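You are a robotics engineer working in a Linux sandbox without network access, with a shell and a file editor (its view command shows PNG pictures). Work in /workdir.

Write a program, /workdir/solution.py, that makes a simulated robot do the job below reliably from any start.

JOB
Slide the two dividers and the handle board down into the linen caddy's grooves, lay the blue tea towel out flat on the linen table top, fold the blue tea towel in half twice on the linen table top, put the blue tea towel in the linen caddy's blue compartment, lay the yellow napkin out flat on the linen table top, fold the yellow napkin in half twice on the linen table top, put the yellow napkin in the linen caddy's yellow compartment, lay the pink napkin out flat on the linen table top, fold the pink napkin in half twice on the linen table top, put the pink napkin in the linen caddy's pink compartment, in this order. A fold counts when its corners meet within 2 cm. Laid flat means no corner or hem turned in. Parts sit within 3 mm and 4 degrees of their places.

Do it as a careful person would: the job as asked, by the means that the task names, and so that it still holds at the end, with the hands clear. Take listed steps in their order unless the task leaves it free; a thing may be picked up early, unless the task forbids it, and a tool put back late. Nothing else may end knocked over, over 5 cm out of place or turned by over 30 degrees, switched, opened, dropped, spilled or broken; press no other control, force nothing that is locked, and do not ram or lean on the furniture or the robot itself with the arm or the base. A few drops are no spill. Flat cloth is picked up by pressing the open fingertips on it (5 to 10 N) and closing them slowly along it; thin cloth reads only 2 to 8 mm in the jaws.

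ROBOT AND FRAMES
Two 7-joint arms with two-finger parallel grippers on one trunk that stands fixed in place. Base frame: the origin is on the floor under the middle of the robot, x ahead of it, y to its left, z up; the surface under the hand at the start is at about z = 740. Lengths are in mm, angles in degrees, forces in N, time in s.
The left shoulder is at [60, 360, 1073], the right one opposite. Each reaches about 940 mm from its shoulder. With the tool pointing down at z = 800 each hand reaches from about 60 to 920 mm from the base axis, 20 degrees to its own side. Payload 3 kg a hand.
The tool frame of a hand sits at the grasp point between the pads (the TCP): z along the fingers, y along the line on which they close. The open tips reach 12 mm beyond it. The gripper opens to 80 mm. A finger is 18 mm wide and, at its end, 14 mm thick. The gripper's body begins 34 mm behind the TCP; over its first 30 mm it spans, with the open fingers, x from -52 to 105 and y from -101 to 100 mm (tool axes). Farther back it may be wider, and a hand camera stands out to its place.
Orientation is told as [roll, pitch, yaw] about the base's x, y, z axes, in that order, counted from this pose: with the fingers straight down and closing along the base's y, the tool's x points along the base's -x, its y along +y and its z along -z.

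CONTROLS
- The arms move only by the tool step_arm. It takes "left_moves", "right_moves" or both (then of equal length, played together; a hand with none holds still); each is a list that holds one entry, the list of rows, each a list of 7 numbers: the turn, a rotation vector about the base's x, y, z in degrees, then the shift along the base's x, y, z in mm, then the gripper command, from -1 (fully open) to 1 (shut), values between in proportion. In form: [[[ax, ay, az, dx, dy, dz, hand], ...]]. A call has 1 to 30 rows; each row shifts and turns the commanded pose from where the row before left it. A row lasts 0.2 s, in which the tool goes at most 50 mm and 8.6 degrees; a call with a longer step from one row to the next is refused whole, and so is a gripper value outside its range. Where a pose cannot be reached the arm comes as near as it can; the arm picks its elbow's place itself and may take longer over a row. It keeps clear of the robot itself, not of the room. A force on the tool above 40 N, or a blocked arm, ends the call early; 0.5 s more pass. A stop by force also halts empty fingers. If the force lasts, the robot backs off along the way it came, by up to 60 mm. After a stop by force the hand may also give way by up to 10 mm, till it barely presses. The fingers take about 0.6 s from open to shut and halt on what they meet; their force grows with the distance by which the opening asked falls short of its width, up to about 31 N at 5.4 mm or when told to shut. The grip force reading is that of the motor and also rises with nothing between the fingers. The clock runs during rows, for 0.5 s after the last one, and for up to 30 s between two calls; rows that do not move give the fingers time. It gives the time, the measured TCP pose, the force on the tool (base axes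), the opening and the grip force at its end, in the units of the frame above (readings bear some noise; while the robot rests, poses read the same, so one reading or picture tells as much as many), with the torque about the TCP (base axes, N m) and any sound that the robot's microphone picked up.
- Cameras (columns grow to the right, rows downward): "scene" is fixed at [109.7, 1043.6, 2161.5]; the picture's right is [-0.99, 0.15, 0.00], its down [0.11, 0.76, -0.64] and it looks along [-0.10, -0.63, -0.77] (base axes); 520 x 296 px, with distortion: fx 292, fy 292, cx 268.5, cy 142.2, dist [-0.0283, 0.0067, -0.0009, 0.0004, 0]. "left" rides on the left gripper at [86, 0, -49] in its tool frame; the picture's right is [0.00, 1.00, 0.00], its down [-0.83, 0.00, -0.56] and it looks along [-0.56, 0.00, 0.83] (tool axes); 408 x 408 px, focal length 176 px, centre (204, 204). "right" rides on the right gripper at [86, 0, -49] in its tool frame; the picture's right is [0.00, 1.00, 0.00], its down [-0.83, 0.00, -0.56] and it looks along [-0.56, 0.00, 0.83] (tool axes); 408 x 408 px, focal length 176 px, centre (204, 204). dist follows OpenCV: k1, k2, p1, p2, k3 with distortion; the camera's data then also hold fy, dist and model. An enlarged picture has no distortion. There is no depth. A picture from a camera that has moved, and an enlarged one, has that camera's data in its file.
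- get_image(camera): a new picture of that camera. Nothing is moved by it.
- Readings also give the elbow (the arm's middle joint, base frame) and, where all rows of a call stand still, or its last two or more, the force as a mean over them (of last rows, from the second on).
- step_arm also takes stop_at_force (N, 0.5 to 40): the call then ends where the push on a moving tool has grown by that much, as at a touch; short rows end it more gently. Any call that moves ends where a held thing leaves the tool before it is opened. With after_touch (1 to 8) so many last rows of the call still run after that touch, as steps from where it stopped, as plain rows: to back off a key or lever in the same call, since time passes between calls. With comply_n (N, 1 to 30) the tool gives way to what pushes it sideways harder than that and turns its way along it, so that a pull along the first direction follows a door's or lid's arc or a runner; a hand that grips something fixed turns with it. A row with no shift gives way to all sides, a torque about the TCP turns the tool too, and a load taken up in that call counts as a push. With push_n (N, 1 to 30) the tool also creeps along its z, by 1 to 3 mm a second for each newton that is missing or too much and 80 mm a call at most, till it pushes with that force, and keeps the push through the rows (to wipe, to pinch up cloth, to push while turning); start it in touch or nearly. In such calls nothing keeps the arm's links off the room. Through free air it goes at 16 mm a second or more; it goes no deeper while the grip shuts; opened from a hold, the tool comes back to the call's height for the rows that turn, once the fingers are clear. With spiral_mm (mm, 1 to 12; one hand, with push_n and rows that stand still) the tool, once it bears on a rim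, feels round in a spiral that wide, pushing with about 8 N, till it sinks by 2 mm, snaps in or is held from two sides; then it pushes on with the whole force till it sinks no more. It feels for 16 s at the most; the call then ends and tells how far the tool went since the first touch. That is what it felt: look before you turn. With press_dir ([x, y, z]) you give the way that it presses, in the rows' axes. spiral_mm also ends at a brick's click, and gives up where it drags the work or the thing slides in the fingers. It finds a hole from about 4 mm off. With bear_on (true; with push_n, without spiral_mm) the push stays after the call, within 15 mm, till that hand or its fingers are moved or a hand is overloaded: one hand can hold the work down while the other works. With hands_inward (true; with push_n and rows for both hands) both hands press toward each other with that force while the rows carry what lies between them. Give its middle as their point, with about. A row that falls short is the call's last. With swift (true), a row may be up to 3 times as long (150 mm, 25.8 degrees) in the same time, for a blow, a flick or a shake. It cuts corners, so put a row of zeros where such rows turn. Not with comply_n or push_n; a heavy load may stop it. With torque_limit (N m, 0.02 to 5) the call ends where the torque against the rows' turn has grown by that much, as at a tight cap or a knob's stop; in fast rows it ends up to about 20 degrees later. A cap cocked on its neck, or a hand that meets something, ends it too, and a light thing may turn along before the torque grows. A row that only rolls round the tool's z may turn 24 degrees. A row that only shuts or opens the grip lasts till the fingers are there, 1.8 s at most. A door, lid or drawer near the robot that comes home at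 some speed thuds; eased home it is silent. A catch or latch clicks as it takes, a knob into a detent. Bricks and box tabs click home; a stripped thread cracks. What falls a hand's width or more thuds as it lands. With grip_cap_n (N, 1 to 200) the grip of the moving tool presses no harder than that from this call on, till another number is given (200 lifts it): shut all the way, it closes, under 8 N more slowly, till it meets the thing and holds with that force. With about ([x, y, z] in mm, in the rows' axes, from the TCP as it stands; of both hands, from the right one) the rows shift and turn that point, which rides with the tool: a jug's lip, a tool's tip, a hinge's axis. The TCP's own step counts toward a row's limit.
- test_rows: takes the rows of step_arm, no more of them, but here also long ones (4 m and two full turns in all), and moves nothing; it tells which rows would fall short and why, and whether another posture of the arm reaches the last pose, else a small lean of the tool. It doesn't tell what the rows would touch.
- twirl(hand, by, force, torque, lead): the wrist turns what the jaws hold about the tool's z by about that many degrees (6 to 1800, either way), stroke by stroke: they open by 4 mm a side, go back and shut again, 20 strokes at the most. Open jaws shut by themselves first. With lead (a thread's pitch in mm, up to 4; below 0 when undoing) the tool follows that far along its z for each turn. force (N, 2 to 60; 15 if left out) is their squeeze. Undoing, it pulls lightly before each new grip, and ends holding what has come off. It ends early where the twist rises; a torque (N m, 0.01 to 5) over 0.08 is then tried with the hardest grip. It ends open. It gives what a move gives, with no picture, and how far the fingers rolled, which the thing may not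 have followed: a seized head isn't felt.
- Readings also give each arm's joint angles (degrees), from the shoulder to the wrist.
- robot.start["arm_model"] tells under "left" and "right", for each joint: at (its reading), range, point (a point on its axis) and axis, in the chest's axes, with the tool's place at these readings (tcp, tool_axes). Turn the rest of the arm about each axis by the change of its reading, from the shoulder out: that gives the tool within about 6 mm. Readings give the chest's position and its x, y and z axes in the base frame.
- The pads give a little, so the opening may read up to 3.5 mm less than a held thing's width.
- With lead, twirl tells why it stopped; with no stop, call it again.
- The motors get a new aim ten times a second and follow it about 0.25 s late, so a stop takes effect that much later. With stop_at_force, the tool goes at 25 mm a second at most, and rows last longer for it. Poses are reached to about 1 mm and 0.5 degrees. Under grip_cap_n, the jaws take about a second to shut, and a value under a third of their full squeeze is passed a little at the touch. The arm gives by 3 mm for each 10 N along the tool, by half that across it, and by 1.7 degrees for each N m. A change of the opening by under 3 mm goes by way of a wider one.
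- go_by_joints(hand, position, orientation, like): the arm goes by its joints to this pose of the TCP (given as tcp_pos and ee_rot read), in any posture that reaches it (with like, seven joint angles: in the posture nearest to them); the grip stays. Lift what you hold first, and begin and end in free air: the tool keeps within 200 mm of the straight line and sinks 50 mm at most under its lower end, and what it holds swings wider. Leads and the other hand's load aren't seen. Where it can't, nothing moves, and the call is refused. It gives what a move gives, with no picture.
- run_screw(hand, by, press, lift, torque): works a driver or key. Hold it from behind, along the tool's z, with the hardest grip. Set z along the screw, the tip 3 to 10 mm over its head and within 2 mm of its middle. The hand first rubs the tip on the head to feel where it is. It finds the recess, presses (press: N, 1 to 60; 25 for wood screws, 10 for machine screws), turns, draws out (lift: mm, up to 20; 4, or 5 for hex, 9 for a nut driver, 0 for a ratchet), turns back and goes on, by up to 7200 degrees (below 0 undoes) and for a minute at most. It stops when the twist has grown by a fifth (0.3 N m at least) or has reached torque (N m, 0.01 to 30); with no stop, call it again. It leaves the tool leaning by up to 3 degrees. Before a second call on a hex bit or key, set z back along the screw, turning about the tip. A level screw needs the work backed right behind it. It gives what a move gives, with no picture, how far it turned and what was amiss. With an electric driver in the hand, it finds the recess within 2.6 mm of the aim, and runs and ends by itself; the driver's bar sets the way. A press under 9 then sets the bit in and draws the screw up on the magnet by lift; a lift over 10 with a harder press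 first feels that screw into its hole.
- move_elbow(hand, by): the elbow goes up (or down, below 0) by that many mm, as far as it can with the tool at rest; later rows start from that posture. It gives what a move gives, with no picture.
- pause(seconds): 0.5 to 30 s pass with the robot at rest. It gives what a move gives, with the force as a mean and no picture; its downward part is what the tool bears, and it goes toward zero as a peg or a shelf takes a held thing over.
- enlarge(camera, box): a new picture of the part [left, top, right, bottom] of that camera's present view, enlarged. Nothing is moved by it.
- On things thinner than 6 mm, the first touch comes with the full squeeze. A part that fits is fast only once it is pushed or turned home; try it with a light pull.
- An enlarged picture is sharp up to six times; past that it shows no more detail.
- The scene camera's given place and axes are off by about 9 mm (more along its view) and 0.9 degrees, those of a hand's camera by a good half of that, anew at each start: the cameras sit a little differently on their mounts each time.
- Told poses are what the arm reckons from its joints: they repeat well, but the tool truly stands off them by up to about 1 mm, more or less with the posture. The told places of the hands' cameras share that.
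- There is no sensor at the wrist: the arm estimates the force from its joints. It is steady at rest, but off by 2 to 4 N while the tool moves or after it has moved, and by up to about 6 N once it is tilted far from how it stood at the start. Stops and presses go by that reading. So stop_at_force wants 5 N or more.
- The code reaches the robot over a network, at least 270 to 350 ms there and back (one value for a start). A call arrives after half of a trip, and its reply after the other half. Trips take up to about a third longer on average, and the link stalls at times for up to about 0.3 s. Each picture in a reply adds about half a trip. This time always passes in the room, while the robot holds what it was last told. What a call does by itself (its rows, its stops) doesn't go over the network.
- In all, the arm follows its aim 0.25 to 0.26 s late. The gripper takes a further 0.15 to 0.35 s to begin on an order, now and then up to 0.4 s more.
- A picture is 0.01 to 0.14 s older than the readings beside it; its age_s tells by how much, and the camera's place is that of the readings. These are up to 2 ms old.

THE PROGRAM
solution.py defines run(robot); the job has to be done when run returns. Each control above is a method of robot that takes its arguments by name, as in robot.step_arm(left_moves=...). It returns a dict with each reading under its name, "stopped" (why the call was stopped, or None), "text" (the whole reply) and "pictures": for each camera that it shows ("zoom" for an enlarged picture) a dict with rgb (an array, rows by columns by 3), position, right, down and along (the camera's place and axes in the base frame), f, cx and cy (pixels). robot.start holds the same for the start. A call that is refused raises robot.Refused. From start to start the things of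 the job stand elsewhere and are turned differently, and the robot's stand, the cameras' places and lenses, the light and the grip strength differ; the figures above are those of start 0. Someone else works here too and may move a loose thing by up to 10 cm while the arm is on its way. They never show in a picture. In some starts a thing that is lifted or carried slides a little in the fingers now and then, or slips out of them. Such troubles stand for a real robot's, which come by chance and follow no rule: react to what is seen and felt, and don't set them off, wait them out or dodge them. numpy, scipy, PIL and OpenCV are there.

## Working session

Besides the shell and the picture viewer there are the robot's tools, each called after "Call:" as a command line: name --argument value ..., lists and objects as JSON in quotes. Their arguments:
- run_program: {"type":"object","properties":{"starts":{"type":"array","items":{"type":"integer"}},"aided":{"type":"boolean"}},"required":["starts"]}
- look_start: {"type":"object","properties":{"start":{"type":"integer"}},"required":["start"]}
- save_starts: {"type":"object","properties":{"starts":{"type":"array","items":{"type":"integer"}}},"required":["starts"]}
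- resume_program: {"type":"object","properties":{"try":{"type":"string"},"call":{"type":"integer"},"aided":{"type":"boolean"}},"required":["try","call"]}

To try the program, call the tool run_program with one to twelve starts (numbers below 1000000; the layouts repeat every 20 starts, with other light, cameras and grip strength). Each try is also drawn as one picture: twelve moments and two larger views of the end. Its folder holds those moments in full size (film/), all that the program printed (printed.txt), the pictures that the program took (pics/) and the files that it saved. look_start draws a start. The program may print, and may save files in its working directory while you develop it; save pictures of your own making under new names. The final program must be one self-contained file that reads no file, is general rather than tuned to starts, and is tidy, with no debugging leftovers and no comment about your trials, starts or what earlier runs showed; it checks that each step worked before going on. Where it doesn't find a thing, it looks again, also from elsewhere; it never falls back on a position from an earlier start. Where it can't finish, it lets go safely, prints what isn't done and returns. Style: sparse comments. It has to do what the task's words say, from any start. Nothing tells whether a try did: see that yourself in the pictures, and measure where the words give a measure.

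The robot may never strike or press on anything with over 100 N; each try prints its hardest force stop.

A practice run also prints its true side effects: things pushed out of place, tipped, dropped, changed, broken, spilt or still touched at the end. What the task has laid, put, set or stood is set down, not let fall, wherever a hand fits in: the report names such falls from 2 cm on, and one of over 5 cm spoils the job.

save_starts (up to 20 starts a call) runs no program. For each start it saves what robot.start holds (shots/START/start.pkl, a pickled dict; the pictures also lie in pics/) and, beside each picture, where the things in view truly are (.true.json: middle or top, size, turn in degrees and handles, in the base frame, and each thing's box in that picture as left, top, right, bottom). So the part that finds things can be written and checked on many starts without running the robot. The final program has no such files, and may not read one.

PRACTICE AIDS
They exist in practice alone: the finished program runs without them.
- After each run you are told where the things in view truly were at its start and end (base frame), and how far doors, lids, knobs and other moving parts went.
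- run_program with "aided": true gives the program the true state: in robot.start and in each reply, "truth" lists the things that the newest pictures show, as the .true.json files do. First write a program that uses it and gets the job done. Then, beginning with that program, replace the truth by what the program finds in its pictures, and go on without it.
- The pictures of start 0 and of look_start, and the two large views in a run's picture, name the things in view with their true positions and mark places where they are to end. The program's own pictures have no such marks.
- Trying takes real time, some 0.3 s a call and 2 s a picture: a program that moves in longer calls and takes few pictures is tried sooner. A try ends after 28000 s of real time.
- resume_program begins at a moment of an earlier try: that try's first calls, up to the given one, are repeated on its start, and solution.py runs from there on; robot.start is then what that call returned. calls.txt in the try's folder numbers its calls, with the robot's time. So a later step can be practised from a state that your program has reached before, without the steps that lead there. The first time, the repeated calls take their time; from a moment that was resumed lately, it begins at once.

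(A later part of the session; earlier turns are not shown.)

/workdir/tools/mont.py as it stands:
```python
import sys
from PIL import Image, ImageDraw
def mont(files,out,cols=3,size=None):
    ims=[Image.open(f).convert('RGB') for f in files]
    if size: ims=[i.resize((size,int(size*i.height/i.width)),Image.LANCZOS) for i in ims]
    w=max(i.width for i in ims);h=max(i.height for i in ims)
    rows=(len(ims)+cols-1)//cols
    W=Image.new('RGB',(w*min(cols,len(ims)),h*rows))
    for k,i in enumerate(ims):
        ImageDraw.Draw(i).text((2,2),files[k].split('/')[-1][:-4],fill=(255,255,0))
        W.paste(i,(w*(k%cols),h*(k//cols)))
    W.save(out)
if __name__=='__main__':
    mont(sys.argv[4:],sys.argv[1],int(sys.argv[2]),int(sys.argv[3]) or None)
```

```bash
cd /workdir; for d in runs/007*; do grep -v -E "pressed|up left" $d/log.txt | sed -e "s/array//g; s/\.0//g; s/ r=\[[^]]*\]//; s/  */ /g" | awk '/gap/{a[n++]=$0;next}{if(n){for(i=(n>3?n-3:0);i<n;i++)print a[i];n=0};print}' | cut -c1-190; done; python3 tools/mont.py view/a.png 6 280 $(for d in runs/007*; do ls $d/p*hang.png $d/p*kite.png $d/p*taut.png  $d/p*flat.png; done)
```

```text
[ 0] layout 0 blue tea towel var 0 mode 0
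[ 18] closed 0 left t=10.7 p=[619.4 111.6 754.5] f=[-1.4 0. 7.3] w=0 g=0
[ 26] TEXT ['left hand out of reach, approached as far as the arm can: row 20 (row 20: the arm would meet the other arm; short by 23 mm and 0 degrees)']
[ 32] dist [103.7 227.6 182.2 0. ] [ 87.9 167.4 -510.8]
[ 34] TEXT ['left hand out of reach, approached as far as the arm can: row 6 (row 6: the arm is stretched; short by 11 mm and 0 degrees)']
[ 38] TEXT ['right hand out of reach, approached as far as the arm can: row 6 (row 6: the arm would meet the other arm; short by 8 mm and 2 degrees)']
[ 39] kite [[565, 61, 741], [482, -31, 741], [678, -35, 741], [631, 141, 741]] 0.41 dist [103.7 227.6 182.2 0. ]
[ 41] TEXT ['right hand out of reach, approached as far as the arm can: row 1 (row 1: the arm would meet the other arm; short by 8 mm and 0 degrees)']
[ 44] closed 0 right t=32.3 p=[ 567.8 -257.9 1061.3] f=[-1.4 0.1 0.2] w=0 g=28.1
[ 46] TEXT ['right hand out of reach, approached as far as the arm can: row 1 (row 1: the arm would meet the other arm; short by 26 mm and 0 degrees)']
[ 63] gap 421 [-0.6 -1. 0.5] [ 0. 1.7 -0.1] 0 0 (([ 87. , -38.9, -379.2]), ([ 134.7, 206. , -379.4]))
[ 64] gap 431 [ 0.2 -0.7 -0.1] [-0.3 1.1 0.7] 0 0 (([ 87.2, -44.3, -379. ]), ([ 134.2, 211. , -379.4]))
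[ 65] gap 440 [ 0.6 -0.4 0.2] [-0.1 0.8 0.3] 0 0 (([ 87.2, -48.7, -379.1]), ([ 134.4, 215.6, -379.2]))
[ 67] (([[565., 61., 741.],
 [482., -31., 741.],
 [678., -35., 741.],
 [631., 141., 741.]]), 0.41)
[ 77] flat [[565, 61, 741], [482, -31, 741], [678, -35, 741], [631, 141, 741]] 0.41 sides [103.7 123.9 196. 182.2]
[ 0] layout 1 yellow napkin var 0 mode 1
[ 40] closed 1 left t=20.6 p=[503.9 462.7 755.5] f=[-1.9 -0.6 9.6] w=6.6 g=27
[ 69] dist [195. 245.3 79.8 0. ] [-42.9 -5.6 -60.5]
[ 87] kite [[467, 95, 741], [528, 69, 743], [476, 257, 741], [406, 309, 759]] 0.38 dist [223.3 269.7 89. 0. ]
[ 97] TEXT ['right hand out of reach, approached as far as the arm can: row 17 (row 17: the arm would meet the other arm; short by 15 mm and 8 degrees)']
[ 104] closed 1 right t=50.4 p=[481.7 101.6 838.5] f=[0. 0. 1.5] w=0 g=5.8
[ 147] gap 309 [ 0.7 0.5 -0.4] [-1.7 1. -0.8] 2 0 (([ 15.3, 43.3, -60. ]), ([ -8. , 294.6, -246.1]))
[ 149] gap 320 [-0.1 0.5 -0.1] [-0.3 -0.4 0.5] 2 0 (([ 13.8, 43.1, -59.7]), ([ -8.8, 302.4, -244.2]))
[ 152] gap 331 [-0.5 -0.2 -0.5] [-0.3 0.3 1.1] 2 0 (([ 14.5, 43.4, -59.6]), ([ -8.5, 318.5, -245. ]))
[ 155] (([[ 439., 168., 874.],
 [ 418., 115., 837.],
 [ 483., 233., 996.],
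 [ 457., 228., 1060.]]), 0.17)
[ 180] flat [[338, 181, 741], [297, 112, 743], [459, 203, 741], [519, 226, 742]] 0.48 sides [186.5 80.3 185.8 64.3]
[ 0] layout 2 pink napkin var 0 mode 2
[ 45] closed 2 left t=24.9 p=[726.3 426.9 755.2] f=[-1.9 0.9 5.8] w=1.6 g=0.8
[ 53] TEXT ['left hand out of reach, approached as far as the arm can: row 28 (row 28: the arm would meet the other arm; short by 31 mm and 0 degrees)']
[ 58] dist [ 0. 86. 205.5 128.2] [ 246.7 666.3 -407. ]
[ 65] kite [[740, 457, 741], [714, 375, 741], [755, 252, 741], [644, 372, 741]] 0.3 dist [ 0. 86. 205.5 128.2]
[ 67] TEXT ['right hand out of reach, approached as far as the arm can: row 6 (row 6: the arm would meet the other arm; short by 7 mm and 1 degrees)']
[ 69] TEXT ["right hand out of reach, approached as far as the arm can: row 1 (row 1: the arm would meet the robot's body; short by 0 mm and 0 degrees)"]
[ 70] closed 2 right t=49.2 p=[583.2 61.1 975.8] f=[-2. 2.9 -1.1] w=0 g=32.4
[ 73] TEXT ['left hand out of reach, approached as far as the arm can: row 1 (row 1: the arm would meet the other arm; short by 14 mm and 4 degrees)']
[ 90] gap 222 [ 1.1 0.1 -0.3] [-1.3 2.5 -0.3] 0 0 (([246.6, 253.4, -91.4]), ([ 68.2, 390.8, -301.7]))
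[ 92] gap 232 [0.2 0.3 1.4] [-0.9 2.8 -1.4] 0 0 (([246.7, 248.3, -91.2]), ([ 68.2, 395.2, -301.7]))
[ 92] gap 242 [-0.3 0. 1.3] [-0.5 2.3 -0.9] 0 0 (([246.8, 242.8, -91. ]), ([ 68.3, 400.3, -302.5]))
[ 94] (([[740., 457., 741.],
 [714., 375., 741.],
 [755., 252., 741.],
 [644., 372., 741.]]), 0.3)
[ 108] flat [[740, 457, 741], [714, 375, 741], [755, 252, 741], [644, 372, 741]] 0.3 sides [128.2 86. 129.7 163.5]
[ 0] layout 3 blue tea towel var 1 mode 1
[ 9] closed 1 left t=6.5 p=[569.1 111.4 754.5] f=[0.3 2.4 8.3] w=0 g=20.4
[ 17] TEXT ['left hand out of reach, approached as far as the arm can: row 21 (row 21: the arm would meet the other arm; short by 15 mm and 0 degrees)']
[ 23] dist [106. 229.8 186.3 0. ] [ 88.3 214.1 -511.6]
[ 33] kite [[515, 61, 741], [432, -31, 741], [629, -36, 741], [581, 144, 741]] 0.43 dist [106. 229.8 186.3 0. ]
[ 53] closed 1 right t=36.8 p=[614.7 -24.1 754.9] f=[ 1.6 -0.3 5.9] w=1.7 g=0.9
[ 72] gap 421 [0.8 0.9 0.2] [ 0.3 2.2 -1.7] 0 0 (([ 87.3, -35.4, -378.4]), ([ 127.8, 212.2, -379.7]))
[ 74] gap 431 [ 0.9 0.1 -1.3] [ 0. 1.5 -0.7] 0 0 (([ 86.7, -40.8, -378. ]), ([ 128.3, 217.3, -379.3]))
[ 75] gap 441 [ 1.6 0.7 -1. ] [ 1.2 0.4 -0.7] 0 0 (([ 87.4, -45.9, -378.6]), ([ 127.7, 221.8, -379.4]))
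[ 76] (([[514., 61., 741.],
 [432., -31., 741.],
 [622., -29., 741.],
 [581., 144., 741.]]), 0.42)
[ 88] flat [[514, 61, 741], [432, -31, 741], [622, -29, 741], [581, 144, 741]] 0.42 sides [106.7 123.2 190. 177.8]
[ 0] layout 4 yellow napkin var 1 mode 2
[ 37] closed 2 left t=20.8 p=[577.4 241.5 755.1] f=[-0.2 -0.8 2.7] w=1.4 g=37.9
[ 50] TEXT ['left hand out of reach, approached as far as the arm can: row 23 (row 23: the arm is stretched; short by 25 mm and 0 degrees)']
[ 58] dist [233.3 302.3 171.2 0. ] [ 9.6 25.6 -21.5]
[ 61] TEXT ['left hand out of reach, approached as far as the arm can: row 1 (row 1: the arm is stretched; short by 19 mm and 0 degrees)']
[ 71] TEXT ['right hand out of reach, approached as far as the arm can: row 8 (row 8: the arm would meet the other arm; short by 26 mm and 8 degrees)']
[ 73] kite [[456, -227, 936], [569, -224, 869], [446, -241, 1005], [504, -210, 1163]] 0.17 dist [232.6 301.4 171.1 0. ]
[ 78] TEXT ['right hand out of reach, approached as far as the arm can: row 2 (row 2: the arm would meet the other arm; short by 22 mm and 5 degrees)']
[ 83] closed 2 right t=42.9 p=[ 506.6 -326.4 1035.9] f=[-0.6 2. 0.8] w=0 g=29.4
[ 86] TEXT ['right hand out of reach, approached as far as the arm can: row 1 (row 1: the arm would meet the other arm; short by 30 mm and 0 degrees)']
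[ 88] TEXT ['left hand out of reach, approached as far as the arm can: row 1 (row 1: the arm would meet the other arm; short by 17 mm and 8 degrees)', 'right hand out of reach, approached as
[ 116] gap 210 [ 1.6 -2.5 0.4] [-1.9 2. 0.3] 1.4 0 (([ 9.3, 26. , -21.7]), ([-62.8, 204.2, -33.8]))
[ 118] gap 220 [ 1.2 -2.3 -0.2] [-1.7 2.5 0.1] 1.4 0 (([ 9.2, 25.9, -20.8]), ([-64. , 214.4, -34.7]))
[ 120] gap 230 [-0.3 -2.6 0.1] [-0.4 2.5 0.4] 1.4 0 (([ 9.4, 25.2, -21.4]), ([-63.9, 224.4, -33.9]))
[ 122] (([[ 460., -159., 931.],
 [ 564., -153., 865.],
 [ 444., -176., 1002.],
 [ 501., -141., 1160.]]), 0.18)
[ 138] STOP stopped in row 27 (right hand): the force on the tool passed its limit at 46 N (the readings are from after the stop); the commanded pose is now the measured one
[ 138] TEXT ['stops so far: 1, the hardest at 46 N', 'stopped in row 27 (right hand): the force on the tool passed its limit at 46 N (the readings are from after the stop); the commanded pos
[ 141] TEXT ['stops so far: 1, the hardest at 46 N']
[ 143] TEXT ['stops so far: 1, the hardest at 46 N']
[ 145] TEXT ['stops so far: 1, the hardest at 46 N']
[ 147] flat [[389, -173, 752], [430, -159, 741], [456, -214, 758], [591, -160, 761]] 0.27 sides [202.6 44.7 63.2 145.4]
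[ 0] layout 5 pink napkin var 1 mode 0
[ 47] closed 0 left t=26.6 p=[762.5 560.6 753.5] f=[ 0.5 -1.5 5.7] w=1.6 g=1
[ 60] dist [ 0. 94.2 265.9 140. ] [ 223.7 675.9 -404.9]
[ 67] kite [[766, 584, 741], [781, 491, 741], [805, 321, 741], [705, 458, 744]] 0.39 dist [ 0. 94.2 265.9 140. ]
[ 69] TEXT ['right hand out of reach, approached as far as the arm can: row 2 (row 2: the arm is stretched; short by 26 mm and 5 degrees)']
[ 72] closed 0 right t=51.1 p=[ 592. 71.3 1032. ] f=[ 1.6 0. -0.7] w=0 g=17.6
[ 75] TEXT ['right hand out of reach, approached as far as the arm can: row 2 (row 2: the arm is stretched; short by 25 mm and 0 degrees)']
[ 92] gap 310 [ 0. -1. 0.4] [-2.9 1.3 -0.5] 0 0 (([ 221.5, 359.9, -378.9]), ([ 161.1, 543.8, -376.5]))
[ 93] gap 319 [-0.1 -1.7 0.6] [-0.2 2. -0.4] 0 0 (([ 222. , 355.4, -378.9]), ([ 160.9, 548.7, -376.7]))
[ 94] gap 330 [-0.8 -1.3 0.3] [ 1.5 1.1 -1.8] 0 0 (([ 221.9, 349.8, -378.9]), ([ 160.7, 553.8, -376.3]))
[ 96] (([[766., 584., 741.],
 [781., 491., 741.],
 [805., 321., 741.],
 [705., 458., 744.]]), 0.39)
[ 107] flat [[766, 584, 741], [781, 491, 741], [805, 321, 741], [705, 458, 744]] 0.39 sides [140. 94.2 171.7 169.6]
[ 0] layout 6 blue tea towel var 2 mode 2
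[ 18] closed 2 left t=11.4 p=[570. 11.5 753.4] f=[ 0.4 -1.8 5.3] w=0.7 g=2.3
[ 24] STOP stopped in row 4 (left hand): the held thing left the tool; the commanded pose is now the measured one
[ 24] TEXT ['stopped in row 4 (left hand): the held thing left the tool; the commanded pose is now the measured one']
[ 29] dist [ 92.4 215.7 184.1 0. ] [ -2.1 25.7 -85.4]
[ 40] kite [[515, -39, 741], [432, -131, 741], [629, -135, 741], [566, 38, 741]] 0.41 dist [ 92.4 215.7 184.1 0. ]
[ 43] STOP stopped in row 3 (right hand): the force on the tool passed its limit at 40 N (the readings are from after the stop) (hand on the other arm); the commanded pose is now the measure
[ 43] TEXT ['stops so far: 1, the hardest at 40 N', 'stopped in row 3 (right hand): the force on the tool passed its limit at 40 N (the readings are from after the stop) (hand on the other a
[ 45] TEXT ['stops so far: 1, the hardest at 40 N']
[ 47] TEXT ['stops so far: 1, the hardest at 40 N']
[ 47] closed 2 right t=35.9 p=[ 546.6 -164.3 1020.8] f=[-1.4 -1.7 -1.8] w=0 g=26.9
[ 48] STOP stopped in row 2 (left hand): the force on the tool passed its limit at 40 N (the readings are from after the stop); the commanded pose is now the measured one
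[ 48] TEXT ['stops so far: 2, the hardest at 40 N', 'stopped in row 2 (left hand): the force on the tool passed its limit at 40 N (the readings are from after the stop); the commanded pose i
[ 51] TEXT ['stops so far: 2, the hardest at 40 N']
[ 52] TEXT ['stops so far: 2, the hardest at 40 N']
[ 52] gap 310 [ 0.5 -1.4 -2. ] [-1.4 0.6 -1. ] 0 0 (([ 71. , 14.6, -378.2]), ([ 134.5, 151.6, -378.6]))
[ 53] TEXT ['stops so far: 2, the hardest at 40 N']
[ 53] gap 320 [ 1.1 -1.6 -2.2] [-1.2 0.2 -0.7] 0 0 (([ 71.2, 9.2, -378.4]), ([ 134.1, 156.7, -378.9]))
[ 55] TEXT ['stops so far: 2, the hardest at 40 N']
[ 55] gap 330 [ 1.9 -2.3 -1.4] [-1.2 0.1 -0.6] 0 0 (([ 70.9, 4. , -378.4]), ([ 134.8, 161.3, -378.4]))
[ 56] TEXT ['stops so far: 2, the hardest at 40 N']
[ 56] gap 340 [ 1.4 -1.7 -0.8] [-0.4 -0.1 0.2] 0 0 (([ 71. , -0.9, -378. ]), ([ 134.4, 166.6, -378.5]))
[ 57] TEXT ['stops so far: 2, the hardest at 40 N']
[ 57] gap 350 [ 2.2 -1.5 -1.4] [-0.5 -1. -1.5] 0 0 (([ 71.1, -5.5, -378.9]), ([ 134.5, 171.5, -378.5]))
[ 58] TEXT ['stops so far: 2, the hardest at 40 N']
[ 58] gap 360 [ 2.2 -0.8 -1.4] [-2.7 -0.4 -0.4] 0 0 (([ 71.2, -10.5, -378.9]), ([ 134. , 176.4, -378.4]))
[ 60] TEXT ['stops so far: 2, the hardest at 40 N']
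[ 60] gap 370 [2.9 0.3 0.4] [-0.7 0.6 -0.7] 0 0 (([ 70.6, -15.7, -378.8]), ([ 134.4, 181.4, -378.4]))
[ 61] TEXT ['stops so far: 2, the hardest at 40 N']
[ 61] gap 380 [ 2.6 -0.9 -1.4] [-1.1 1. -0.3] 0 0 (([ 71. , -20.5, -378.3]), ([ 134.2, 186.7, -378.6]))
[ 62] TEXT ['stops so far: 2, the hardest at 40 N']
[ 62] gap 390 [ 1.4 -1.8 -1.4] [-1.8 -0.6 -1.3] 0 0 (([ 71. , -26.2, -378.6]), ([ 134.3, 191. , -378.4]))
[ 63] TEXT ['stops so far: 2, the hardest at 40 N']
[ 63] gap 400 [ 1.8 0.7 -2.2] [-1.5 0.2 -0.2] 0 0 (([ 70.9, -30.6, -378.5]), ([ 134.3, 196.2, -378. ]))
[ 64] TEXT ['stops so far: 2, the hardest at 40 N']
[ 64] gap 410 [ 1.4 -2.2 -1.9] [-1.3 -0.8 0.1] 0 0 (([ 70.8, -35.8, -378.2]), ([ 134.4, 201.6, -378. ]))
[ 65] TEXT ['stops so far: 2, the hardest at 40 N']
[ 65] gap 421 [ 0.7 -2.8 -0.6] [-1. 1.1 1.4] 0 0 (([ 71.3, -40.9, -379. ]), ([ 134.3, 206.8, -378.1]))
[ 66] TEXT ['stops so far: 2, the hardest at 40 N']
[ 66] gap 430 [ 1.3 -2.3 -0.4] [-0.8 0.8 1.7] 0 0 (([ 70.9, -45.7, -378.9]), ([ 134.8, 211.3, -377.9]))
[ 67] TEXT ['stops so far: 2, the hardest at 40 N']
[ 67] gap 440 [ 1.7 -2.9 -2. ] [-1.3 -0.9 0.7] 0 0 (([ 71.1, -50.6, -378.7]), ([ 134.2, 216.7, -378. ]))
[ 69] (([[ 515., -39., 741.],
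 [ 432., -131., 741.],
 [ 629., -135., 741.],
 [ 566., 38., 741.]]), 0.41)
[ 69] TEXT ['stops so far: 2, the hardest at 40 N']
[ 72] TEXT ["right hand out of reach, approached as far as the arm can: row 12 (row 12: the arm would meet the robot's body; short by 11 mm and 0 degrees)", 'stops so far: 2, the hardest at 
[ 73] TEXT ['stops so far: 2, the hardest at 40 N']
[ 75] TEXT ['stops so far: 2, the hardest at 40 N']
[ 77] TEXT ['stops so far: 2, the hardest at 40 N']
[ 78] flat [[515, -39, 741], [432, -131, 741], [629, -135, 741], [566, 38, 741]] 0.41 sides [ 92.4 123.9 197. 184.1]
[ 0] layout 7 yellow napkin var 2 mode 0
[ 40] closed 0 left t=22.1 p=[623.5 462.2 753.5] f=[ 0.9 -1.4 5.3] w=0 g=19.6
[ 54] dist [205.9 242.9 186. 0. ] [ 99.9 620.7 -443.1]
[ 62] kite [[437, 499, 744], [410, 408, 741], [511, 348, 741], [642, 480, 743]] 0.4 dist [205.9 242.9 186. 0. ]
[ 64] TEXT ['right hand out of reach, approached as far as the arm can: row 6 (row 6: the arm would meet the other arm; short by 22 mm and 2 degrees)']
[ 66] closed 0 right t=47.5 p=[540. 142.1 978.7] f=[-1.9 -0.3 -0.1] w=0 g=19.5
[ 85] gap 310 [-1.4 -0.2 -1.4] [ 0.3 0.2 -1.4] 0 0 (([ 97.5, 306.1, -377.2]), ([-106.8, 635.4, -376.5]))
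[ 86] gap 321 [-0.2 0.5 1.2] [-0.2 1.1 -1. ] 0 0 (([ 97.8, 300.9, -377.3]), ([-106.9, 640.7, -377.4]))
[ 87] gap 332 [-1.6 -2.3 -0.2] [-0.3 1.9 0.5] 0 0 (([ 98. , 295.5, -377.3]), ([-106.9, 646.1, -377.2]))
[ 89] (([[437., 499., 744.],
 [410., 408., 741.],
 [511., 348., 741.],
 [642., 480., 743.]]), 0.4)
[ 101] flat [[437, 499, 744], [410, 408, 741], [511, 348, 741], [642, 480, 743]] 0.4 sides [205.9 95. 117.5 186. ]
[ 0] layout 8 pink napkin var 2 mode 1
[ 54] closed 1 left t=29.3 p=[739.9 481.7 754.4] f=[ 1.1 -0.5 5.4] w=2.6 g=5
[ 82] dist [ 0. 117.7 273.3 185.1] [ 0.1 21.8 -5.2]
[ 104] kite [[494, 221, 815], [501, 87, 746], [550, -70, 742], [415, 31, 745]] 0.4 dist [ 0. 150.9 305.2 217.3]
[ 133] closed 1 right t=61.3 p=[434.6 36.4 754.1] f=[0.5 0.7 5.6] w=2.6 g=2.9
[ 155] gap 219 [ 2.3 -2.1 0.4] [ 0.8 2.9 -0.9] 2.2 2.6 (([-0.1, 17.3, 2.4]), ([ -5.4, 2.6, -19.7]))
[ 159] gap 230 [ 2.1 -2.3 0.6] [ 1.5 4.3 -0.7] 2.2 1.9 (([-0.4, 13.4, 3.7]), ([ -7.8, 8.9, -23.9]))
[ 162] gap 238 [ 1.8 -5.7 0.6] [2.1 6. 1.1] 2.2 1.9 (([0.6, 6. , 6.6]), ([ -7.5, 9. , -23.9]))
[ 164] (([[ 494., 94., 1127.],
 [ 515., 74., 914.],
 [ 509., -154., 897.],
 [ 488., -141., 1096.]]), 09)
[ 190] flat [[646, 90, 741], [425, 90, 741], [415, -161, 743], [646, -137, 763]] 0.91 sides [228.1 221. 251.2 233.1]
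```

```bash
cd /workdir
python3 tools/mont.py view/a.png 4 400 runs/007_start28/p*.png runs/007_start24/p0[12]*.png
```

```text
(no output)
```

View /workdir/view/a.png

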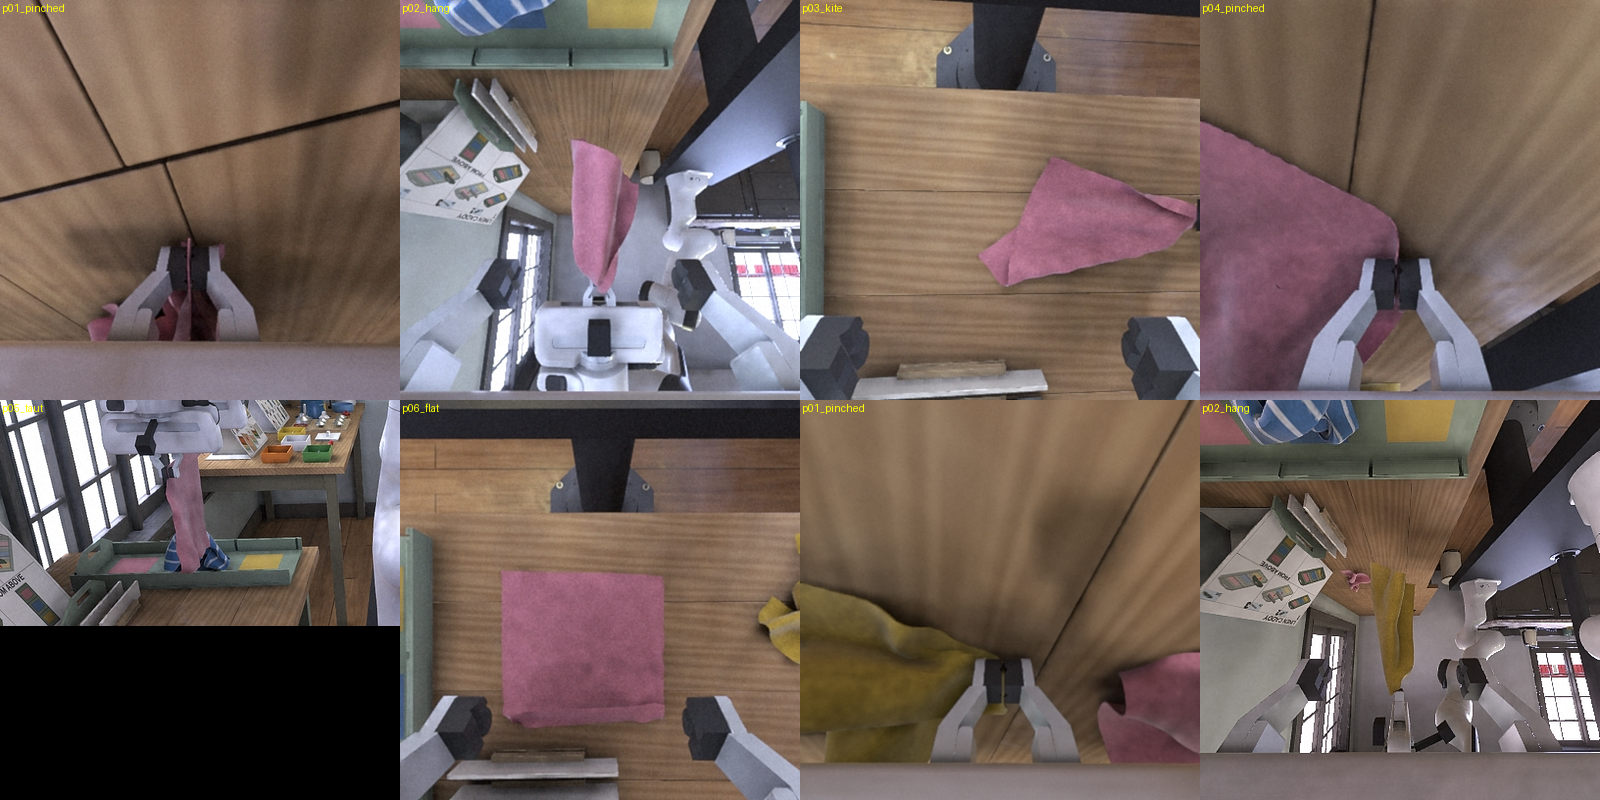

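```bash
cd /workdir && cat exp/base.py && ls runs exp tools
```

```text
import time, json, pickle
import numpy as np, cv2
from scipy.spatial.transform import Rotation as Rot
R0 = np.diag([-1., 1., -1.])
np.set_printoptions(precision=1, suppress=True, linewidth=200)
T0 = time.time()
def A(*a): return np.array(a, float)
def log(*a):
    with open('log.txt', 'a') as f: print('[%4.0f]' % (time.time() - T0), *a, file=f)
def ori(roll=0, pitch=0, yaw=0):
    return Rot.from_euler('xyz', [roll, pitch, yaw], degrees=True).as_matrix() @ R0
CT = np.array([[0, 1, 0], [-.827, 0, -.562], [-.562, 0, .827]]).T
def look_at(cam, target, down=(0, 0, 1)):
    a = np.array(target, float) - cam; a /= np.linalg.norm(a)
    d = np.array(down, float); d -= a * (d @ a); d /= np.linalg.norm(d)
    R = np.array([np.cross(d, a), d, a]).T @ CT.T
    u, _, v = np.linalg.svd(R); R = u @ v
    return np.array(cam) - R @ np.array([86, 0, -49.]), R
def G(w): return 1 - w / 40
class Bot:
    def __init__(s, robot):
        s.r = robot; s.last = robot.start; s.np = 0
        s.grip = {h: G(min(80, s.last[h + '_gripper_width'])) for h in ('left', 'right')}
        for h in s.grip:
            if s.last[h + '_finger_force'] > 4: s.grip[h] = 1
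    def pos(s, h): return np.array(s.last[h + '_tcp_pos'], float)
    def rot(s, h): return ori(*s.last[h + '_ee_rot'])
    def force(s, h): return np.array(s.last[h + '_force'], float)
    def width(s, h): return s.last[h + '_gripper_width']
    def st(s, h): return f"{h} t={s.last['time_s']} p={s.pos(h)} r={s.last[h+'_ee_rot']} f={s.force(h)} w={s.width(h)} g={s.last[h+'_finger_force']}"
    def call(s, name, **k):
        r = getattr(s.r, name)(**k)
        if 'left_tcp_pos' in r: s.last = {**s.last, **r}
        return r
    def path(s, tg, step=40, astep=8, n=1, hold=0, **k):
        """tg: hand -> list of (p, R, g) way points"""
        cur = {h: (s.pos(h), s.rot(h)) for h in tg}
        rows = {h: [] for h in tg}
        for i in range(len(next(iter(tg.values())))):
            m = n; D = {}
            for h in tg:
                t = tuple(tg[h][i]) + (None, None)
                p = cur[h][0] if t[0] is None else np.array(t[0], float)
                R = cur[h][1] if t[1] is None else t[1]
                if t[2] is not None: s.grip[h] = t[2]
                D[h] = np.r_[Rot.from_matrix(R @ cur[h][1].T).as_rotvec(degrees=True), p - cur[h][0]]
                cur[h] = (p, R)
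                m = max(m, int(np.ceil(np.linalg.norm(D[h][3:]) / step)), int(np.ceil(np.linalg.norm(D[h][:3]) / astep)))
            for h in tg: rows[h] += [[*map(float, D[h] / m), float(s.grip[h])]] * m
        for h in tg: rows[h] += [[0.] * 6 + [float(s.grip[h])]] * hold
        for i in range(0, len(rows[h]), 30):
            r = s.call('step_arm', **{h + '_moves': [rows[h][i:i + 30]] for h in tg}, **k)
            if r['stopped']: log('STOP', r['stopped']); break
        extra = [l for l in r['text'].split('\n') if not l.startswith(('left_', 'right_', 'time_s', 'chest', 'left joints', 'right joints'))]
        if extra: log('TEXT', extra)
        return r
    def move(s, tg, **k): return s.path({h: [t] for h, t in tg.items()}, **k)
    def pic(s, cam, name=None, box=None):
        r = s.call('enlarge', camera=cam, box=[float(v) for v in box]) if box is not None else s.call('get_image', camera=cam)
        p = r['pictures']['zoom' if box is not None else cam]
        s.np += 1
        n = 'p%02d_%s' % (s.np, name or cam)
        cv2.imwrite(n + '.png', p['rgb'][..., ::-1])
        pickle.dump({**p, 'truth': r.get('truth'), 'hand': cam, 'state': {k: v for k, v in s.last.items() if k not in ('pictures', 'text', 'truth', 'arm_model')}}, open(n + '.pkl', 'wb'))
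        return r
def thing(r, name): return [t for t in r['truth'] if t['name'] == name]
def boards(b):
    st = b.r.start
    cad = A(*thing(st, "linen caddy's blue compartment")[0]['top'])
    bs = sorted(thing(st, 'white divider'), key=lambda t: t['centre'][0]) + thing(st, 'caddy handle board')
    h = 'right'
    for t, gx in zip(bs, (-83, 83, -249)):
        c = A(*t['centre']); top = t['foot_top_z'][1]; R = ori(0, 0, t['yaw'] + 180)
        gz = top - 1 if top < 800 else top - 6
        b.path({h: [([c[0], c[1], 880], R, G(26)), ([c[0], c[1], top + 25], R)]})
        b.move({h: ([c[0], c[1], gz], R)}, step=10); log('at', b.st(h))
        b.move({h: (None, None, 1)}); log('shut', b.st(h))
        R = ori(0, 0, 90)
        b.path({h: [([c[0], c[1], gz + 40], None), ([c[0], c[1], gz + 100], None), ([cad[0] + gx, cad[1], gz + 100], R), ([cad[0] + gx, cad[1], gz + 52], R)]}, step=30)
        b.move({h: ([cad[0] + gx, cad[1], gz + 50], R)}); log('over', b.st(h))
        yield 'over'
        b.move({h: ([cad[0] + gx, cad[1], gz - 2], R)}, step=5, stop_at_force=10); log('down', b.st(h))
        if b.pos(h)[2] > gz + 15:
            b.move({h: (None,)}, n=4, push_n=10, spiral_mm=4); log('spiral', b.st(h))
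        yield 'in'
        b.move({h: (None, None, G(30))})
        b.move({h: (b.pos(h) + [0, 0, 90],)})
def servo(b, h, p, R, n=2):
    for i in range(n): b.move({h: (p, R)})
def corners(b, name, r=None):
    t = thing(r or b.last, name)
    return (np.array(t[0]['own_corners']), t[0]['lies_open']) if t else (None, None)
def pinch(b, tg, opening=40, press=7, close_rows=4):
    """tg: hand -> (xy, R)"""
    b.path({h: [([*xy[:2], 830], R, G(opening)), ([*xy[:2], 762], R)] for h, (xy, R) in tg.items()}, step=30)
    b.move({h: (None,) for h in tg}, n=4, push_n=press)
    for h in tg: log('pressed', b.st(h))
    b.path({h: [(None, None, G(opening * (1 - (i + 1) / close_rows))) for i in range(close_rows)] for h in tg}, push_n=press, hold=2)
    for h in tg: log('closed', b.st(h))
def overview(b, tx, ty, name, h='left', dy=0):
    o = 'right' if h == 'left' else 'left'
    b.move({h: look_at(A(tx - 175, ty + dy, 1130), A(tx - 175, ty + dy, 740), (1, 0, 0)), o: ([400, (-1 if o == 'right' else 1) * 420 + ty, 1050], ori())})
    return b.pic(h, name, [64, 44, 344, 324])
LAY = [[809.0, -18.0], [721.0, -40.0], [761.0, -163.0], [770.0, -61.0], [771.0, -183.0], [824.0, -4.0], [770.0, -195.0], [811.0, -50.0], [787.0, -100.0], [671.0, 31.0], [865.0, -122.0], [824.0, -167.0], [809.0, -129.0], [785.0, 75.0], [813.0, -46.0], [720.0, -61.0], [817.0, -20.0], [832.0, -146.0], [768.0, 90.0], [771.0, -191.0]]
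def layout(robot):
    c = thing(robot.start, 'caddy handle board')[0]['centre'][:2]
    return int(np.argmin(np.linalg.norm(np.array(LAY) - c, axis=1)))
NAMES = ['blue tea towel', 'yellow napkin', 'pink napkin']
def unit(v): return v / np.linalg.norm(v)
def ang(d): return float(np.degrees(np.arctan2(d[1], d[0])))
def yaw_for(h, a, mod=180):
    pref = 60 if h == 'right' else -60
    return pref + (a - pref + mod / 2) % mod - mod / 2
def pinch2(b, tg, opening=30, press=6, mode=0):
    b.path({h: [([*xy[:2], 830], R, G(opening)), ([*xy[:2], 759], R)] for h, (xy, R) in tg.items()}, step=35)
    b.move({h: (None,) for h in tg}, n=4, push_n=press)
    for h in tg: log('pressed', b.st(h))
    if mode == 0: b.move({h: (None, None, 1) for h in tg}, push_n=press)
    if mode == 1: b.move({h: (None, None, 1) for h in tg}, push_n=press, grip_cap_n=25)
    if mode == 2: b.move({h: (None, None, 1) for h in tg})
    for h in tg: log('closed', mode, b.st(h))
exp:
base.py
e1.py
e2.py
e3.py
e4.py
e5.py

runs:
002_start1
003_start0
004_start0
004_start1
004_start2
004_start3
005_start0
005_start1
006_start20
006_start21
006_start22
006_start23
006_start24
006_start26
006_start28
006_start29
007_start20
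007_start21
007_start22
007_start23
007_start24
007_start25
007_start26
007_start27
007_start28

tools:
list_starts.py
mont.py
```

```bash
cd /workdir && cat exp/e5.py && cat runs/007_start28/calls.txt | cut -c1-200 | tail -40
```

```text
def run(robot):
    b = Bot(robot); st = robot.start; k = layout(robot)
    cad = A(*thing(st, "linen caddy's blue compartment")[0]['top']); tx, ty = cad[0] + 48, cad[1] + 384
    which = k % 3; var = (k // 3) % 3; mode = (k + k // 3) % 3; name = NAMES[which]
    log('layout', k, name, 'var', var, 'mode', mode)
    if which:
        c = A(*thing(st, NAMES[0])[0]['centre'])
        b.path({'right': [([c[0], c[1], 850], ori(), -1), ([c[0], c[1], 760],)]}); b.move({'right': (None, None, 1)})
        b.path({'right': [([c[0], c[1], 1050],), ([cad[0], cad[1], 1050],), ([cad[0], cad[1], 830],)]}, step=48)
        b.move({'right': (None, None, -1)}); b.move({'right': ([cad[0] - 100, cad[1], 1050],)})
    t = thing(st, name)[0]; C = np.array(t['own_corners'])
    i = (3, 3, 0)[which]; c = C[i]; d = unit((A(*t['centre']) - c)[:2])
    h = 'left'
    pinch2(b, {h: (c[:2] + d * 20, ori(0, 0, yaw_for(h, ang(d) + 90 * (var != 2))))}, mode=mode)
    b.pic(h, 'pinched')
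    diag = (466, 400, 360)[which]; X = tx - 180
    Rl = ori(0, 0, 0 if var != 2 else -90)
    if var != 2: Rl = ori(0, 0, -180 if b.last['left_ee_rot'][2] < -90 else 0)
    y0 = ty - 180
    b.path({h: [(b.pos(h) + [0, 0, 120],), ([X, ty + 100, 790 + diag], Rl), ([X, y0, 790 + diag],)]}, step=35); log('up', b.st(h))
    b.move({'right': look_at(A(X, y0 - 330, 1080), A(X, y0, 1000))})
    r = b.pic('right', 'hang'); C, o = corners(b, name, r)
    log('dist', np.linalg.norm(C - C[i], axis=1), C[i] - b.pos(h))
    b.path({h: [([X, y0, 730 + diag],), ([X, y0 + diag * .8, 860],), ([X, y0 + diag + 30, 820],)]}, step=30)
    b.move({'right': look_at(A(X, ty - 60, 1150), A(X, ty - 30, 740), (1, 0, 0))})
    r = b.pic('right', 'kite', [84, 74, 324, 314]); C, o = corners(b, name, r)
    log('kite', C.tolist(), o, 'dist', np.linalg.norm(C - C[i], axis=1))
    j = min([(i + 1) % 4, (i + 3) % 4], key=lambda j: C[j][0] if which else -np.linalg.norm(C[j] - C[i]))
    d = unit(unit((C[(j + 1) % 4] - C[j])[:2]) + unit((C[j - 1] - C[j])[:2]))
    pinch2(b, {'right': (C[j][:2] + d * 20, ori(0, 0, yaw_for('right', ang(d) + 90)))}, mode=mode)
    b.pic('right', 'pinched')
    w = 190 if which else 300
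    b.move({'right': (b.pos('right') + [0, 0, 60],)})
    b.move({'left': ([X, ty - 20 + w / 2, 1120], ori(0, 0, -90)), 'right': ([X, ty - 20 - w / 2, 1120], ori(0, 0, 90))}, step=30)
    for n in range(14):
        r = b.move({'left': (b.pos('left') + [0, 5, 0],), 'right': (b.pos('right') - [0, 5, 0],)}, hold=2)
        C, o = corners(b, name)
        log('gap %.0f' % (b.pos('left') - b.pos('right'))[1], b.force('left'), b.force('right'), b.width('left'), b.width('right'), None if C is None else (C[i] - b.pos('left'), C[j] - b.pos('right')))
        if r['stopped'] or b.force('right')[1] - b.force('left')[1] > 10: break
    p = st['pictures']['scene']; q = A(X, ty - 20, 1000) - p['position']; u = p['cx'] + p['f'] * (q @ p['right']) / (q @ p['along']); v = p['cy'] + p['f'] * (q @ p['down']) / (q @ p['along'])
    r = b.pic('scene', 'taut', [max(0, u - 70), max(0, v - 45), min(520, u + 70), v + 45]); log(corners(b, name, r))
    b.move({'left': (b.pos('left') - [0, 4, 0],), 'right': (b.pos('right') + [0, 4, 0],)})
    yl, yr = b.pos('left')[1], b.pos('right')[1]; e = tx - 345; D = 280
    way = [(e - 40, 1120), (e - 40, 940), (e + 100, 830), (e + D - 10, 775), (e + D + 5, 760)]
    b.path({'left': [([x, yl, z],) for x, z in way], 'right': [([x, yr, z],) for x, z in way]}, step=30)
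    b.move({'left': (None, None, G(40)), 'right': (None, None, G(40))})
    b.move({h: (b.pos(h) + [0, 0, 100], None, -1) for h in ('left', 'right')})
    r = overview(b, tx, ty, 'flat'); C, o = corners(b, name, r)
    log('flat', C.tolist(), o, 'sides', np.linalg.norm(C - np.roll(C, 1, 0), axis=1))
1 5.7 s step_arm
2 8.1 s step_arm
3 13.2 s step_arm
4 15.3 s step_arm
5 17.6 s step_arm
6 21.7 s step_arm
7 23.4 s step_arm
8 29.3 s step_arm
9 29.6 s get_image
10 36.3 s step_arm
11 39.8 s step_arm
12 40.2 s get_image
13 45.1 s step_arm
14 48.7 s step_arm
15 49.1 s enlarge
16 53.6 s step_arm
17 55.4 s step_arm
18 61.3 s step_arm
19 61.6 s get_image
20 63.3 s step_arm
21 66.6 s step_arm
22 68.1 s step_arm
23 69.5 s step_arm
24 71.1 s step_arm
25 73.1 s step_arm
26 74.7 s step_arm
27 75.2 s enlarge
28 76.4 s step_arm
29 82.5 s step_arm
30 84.9 s step_arm
31 86.5 s step_arm
32 89.8 s step_arm
33 90.3 s enlarge
```

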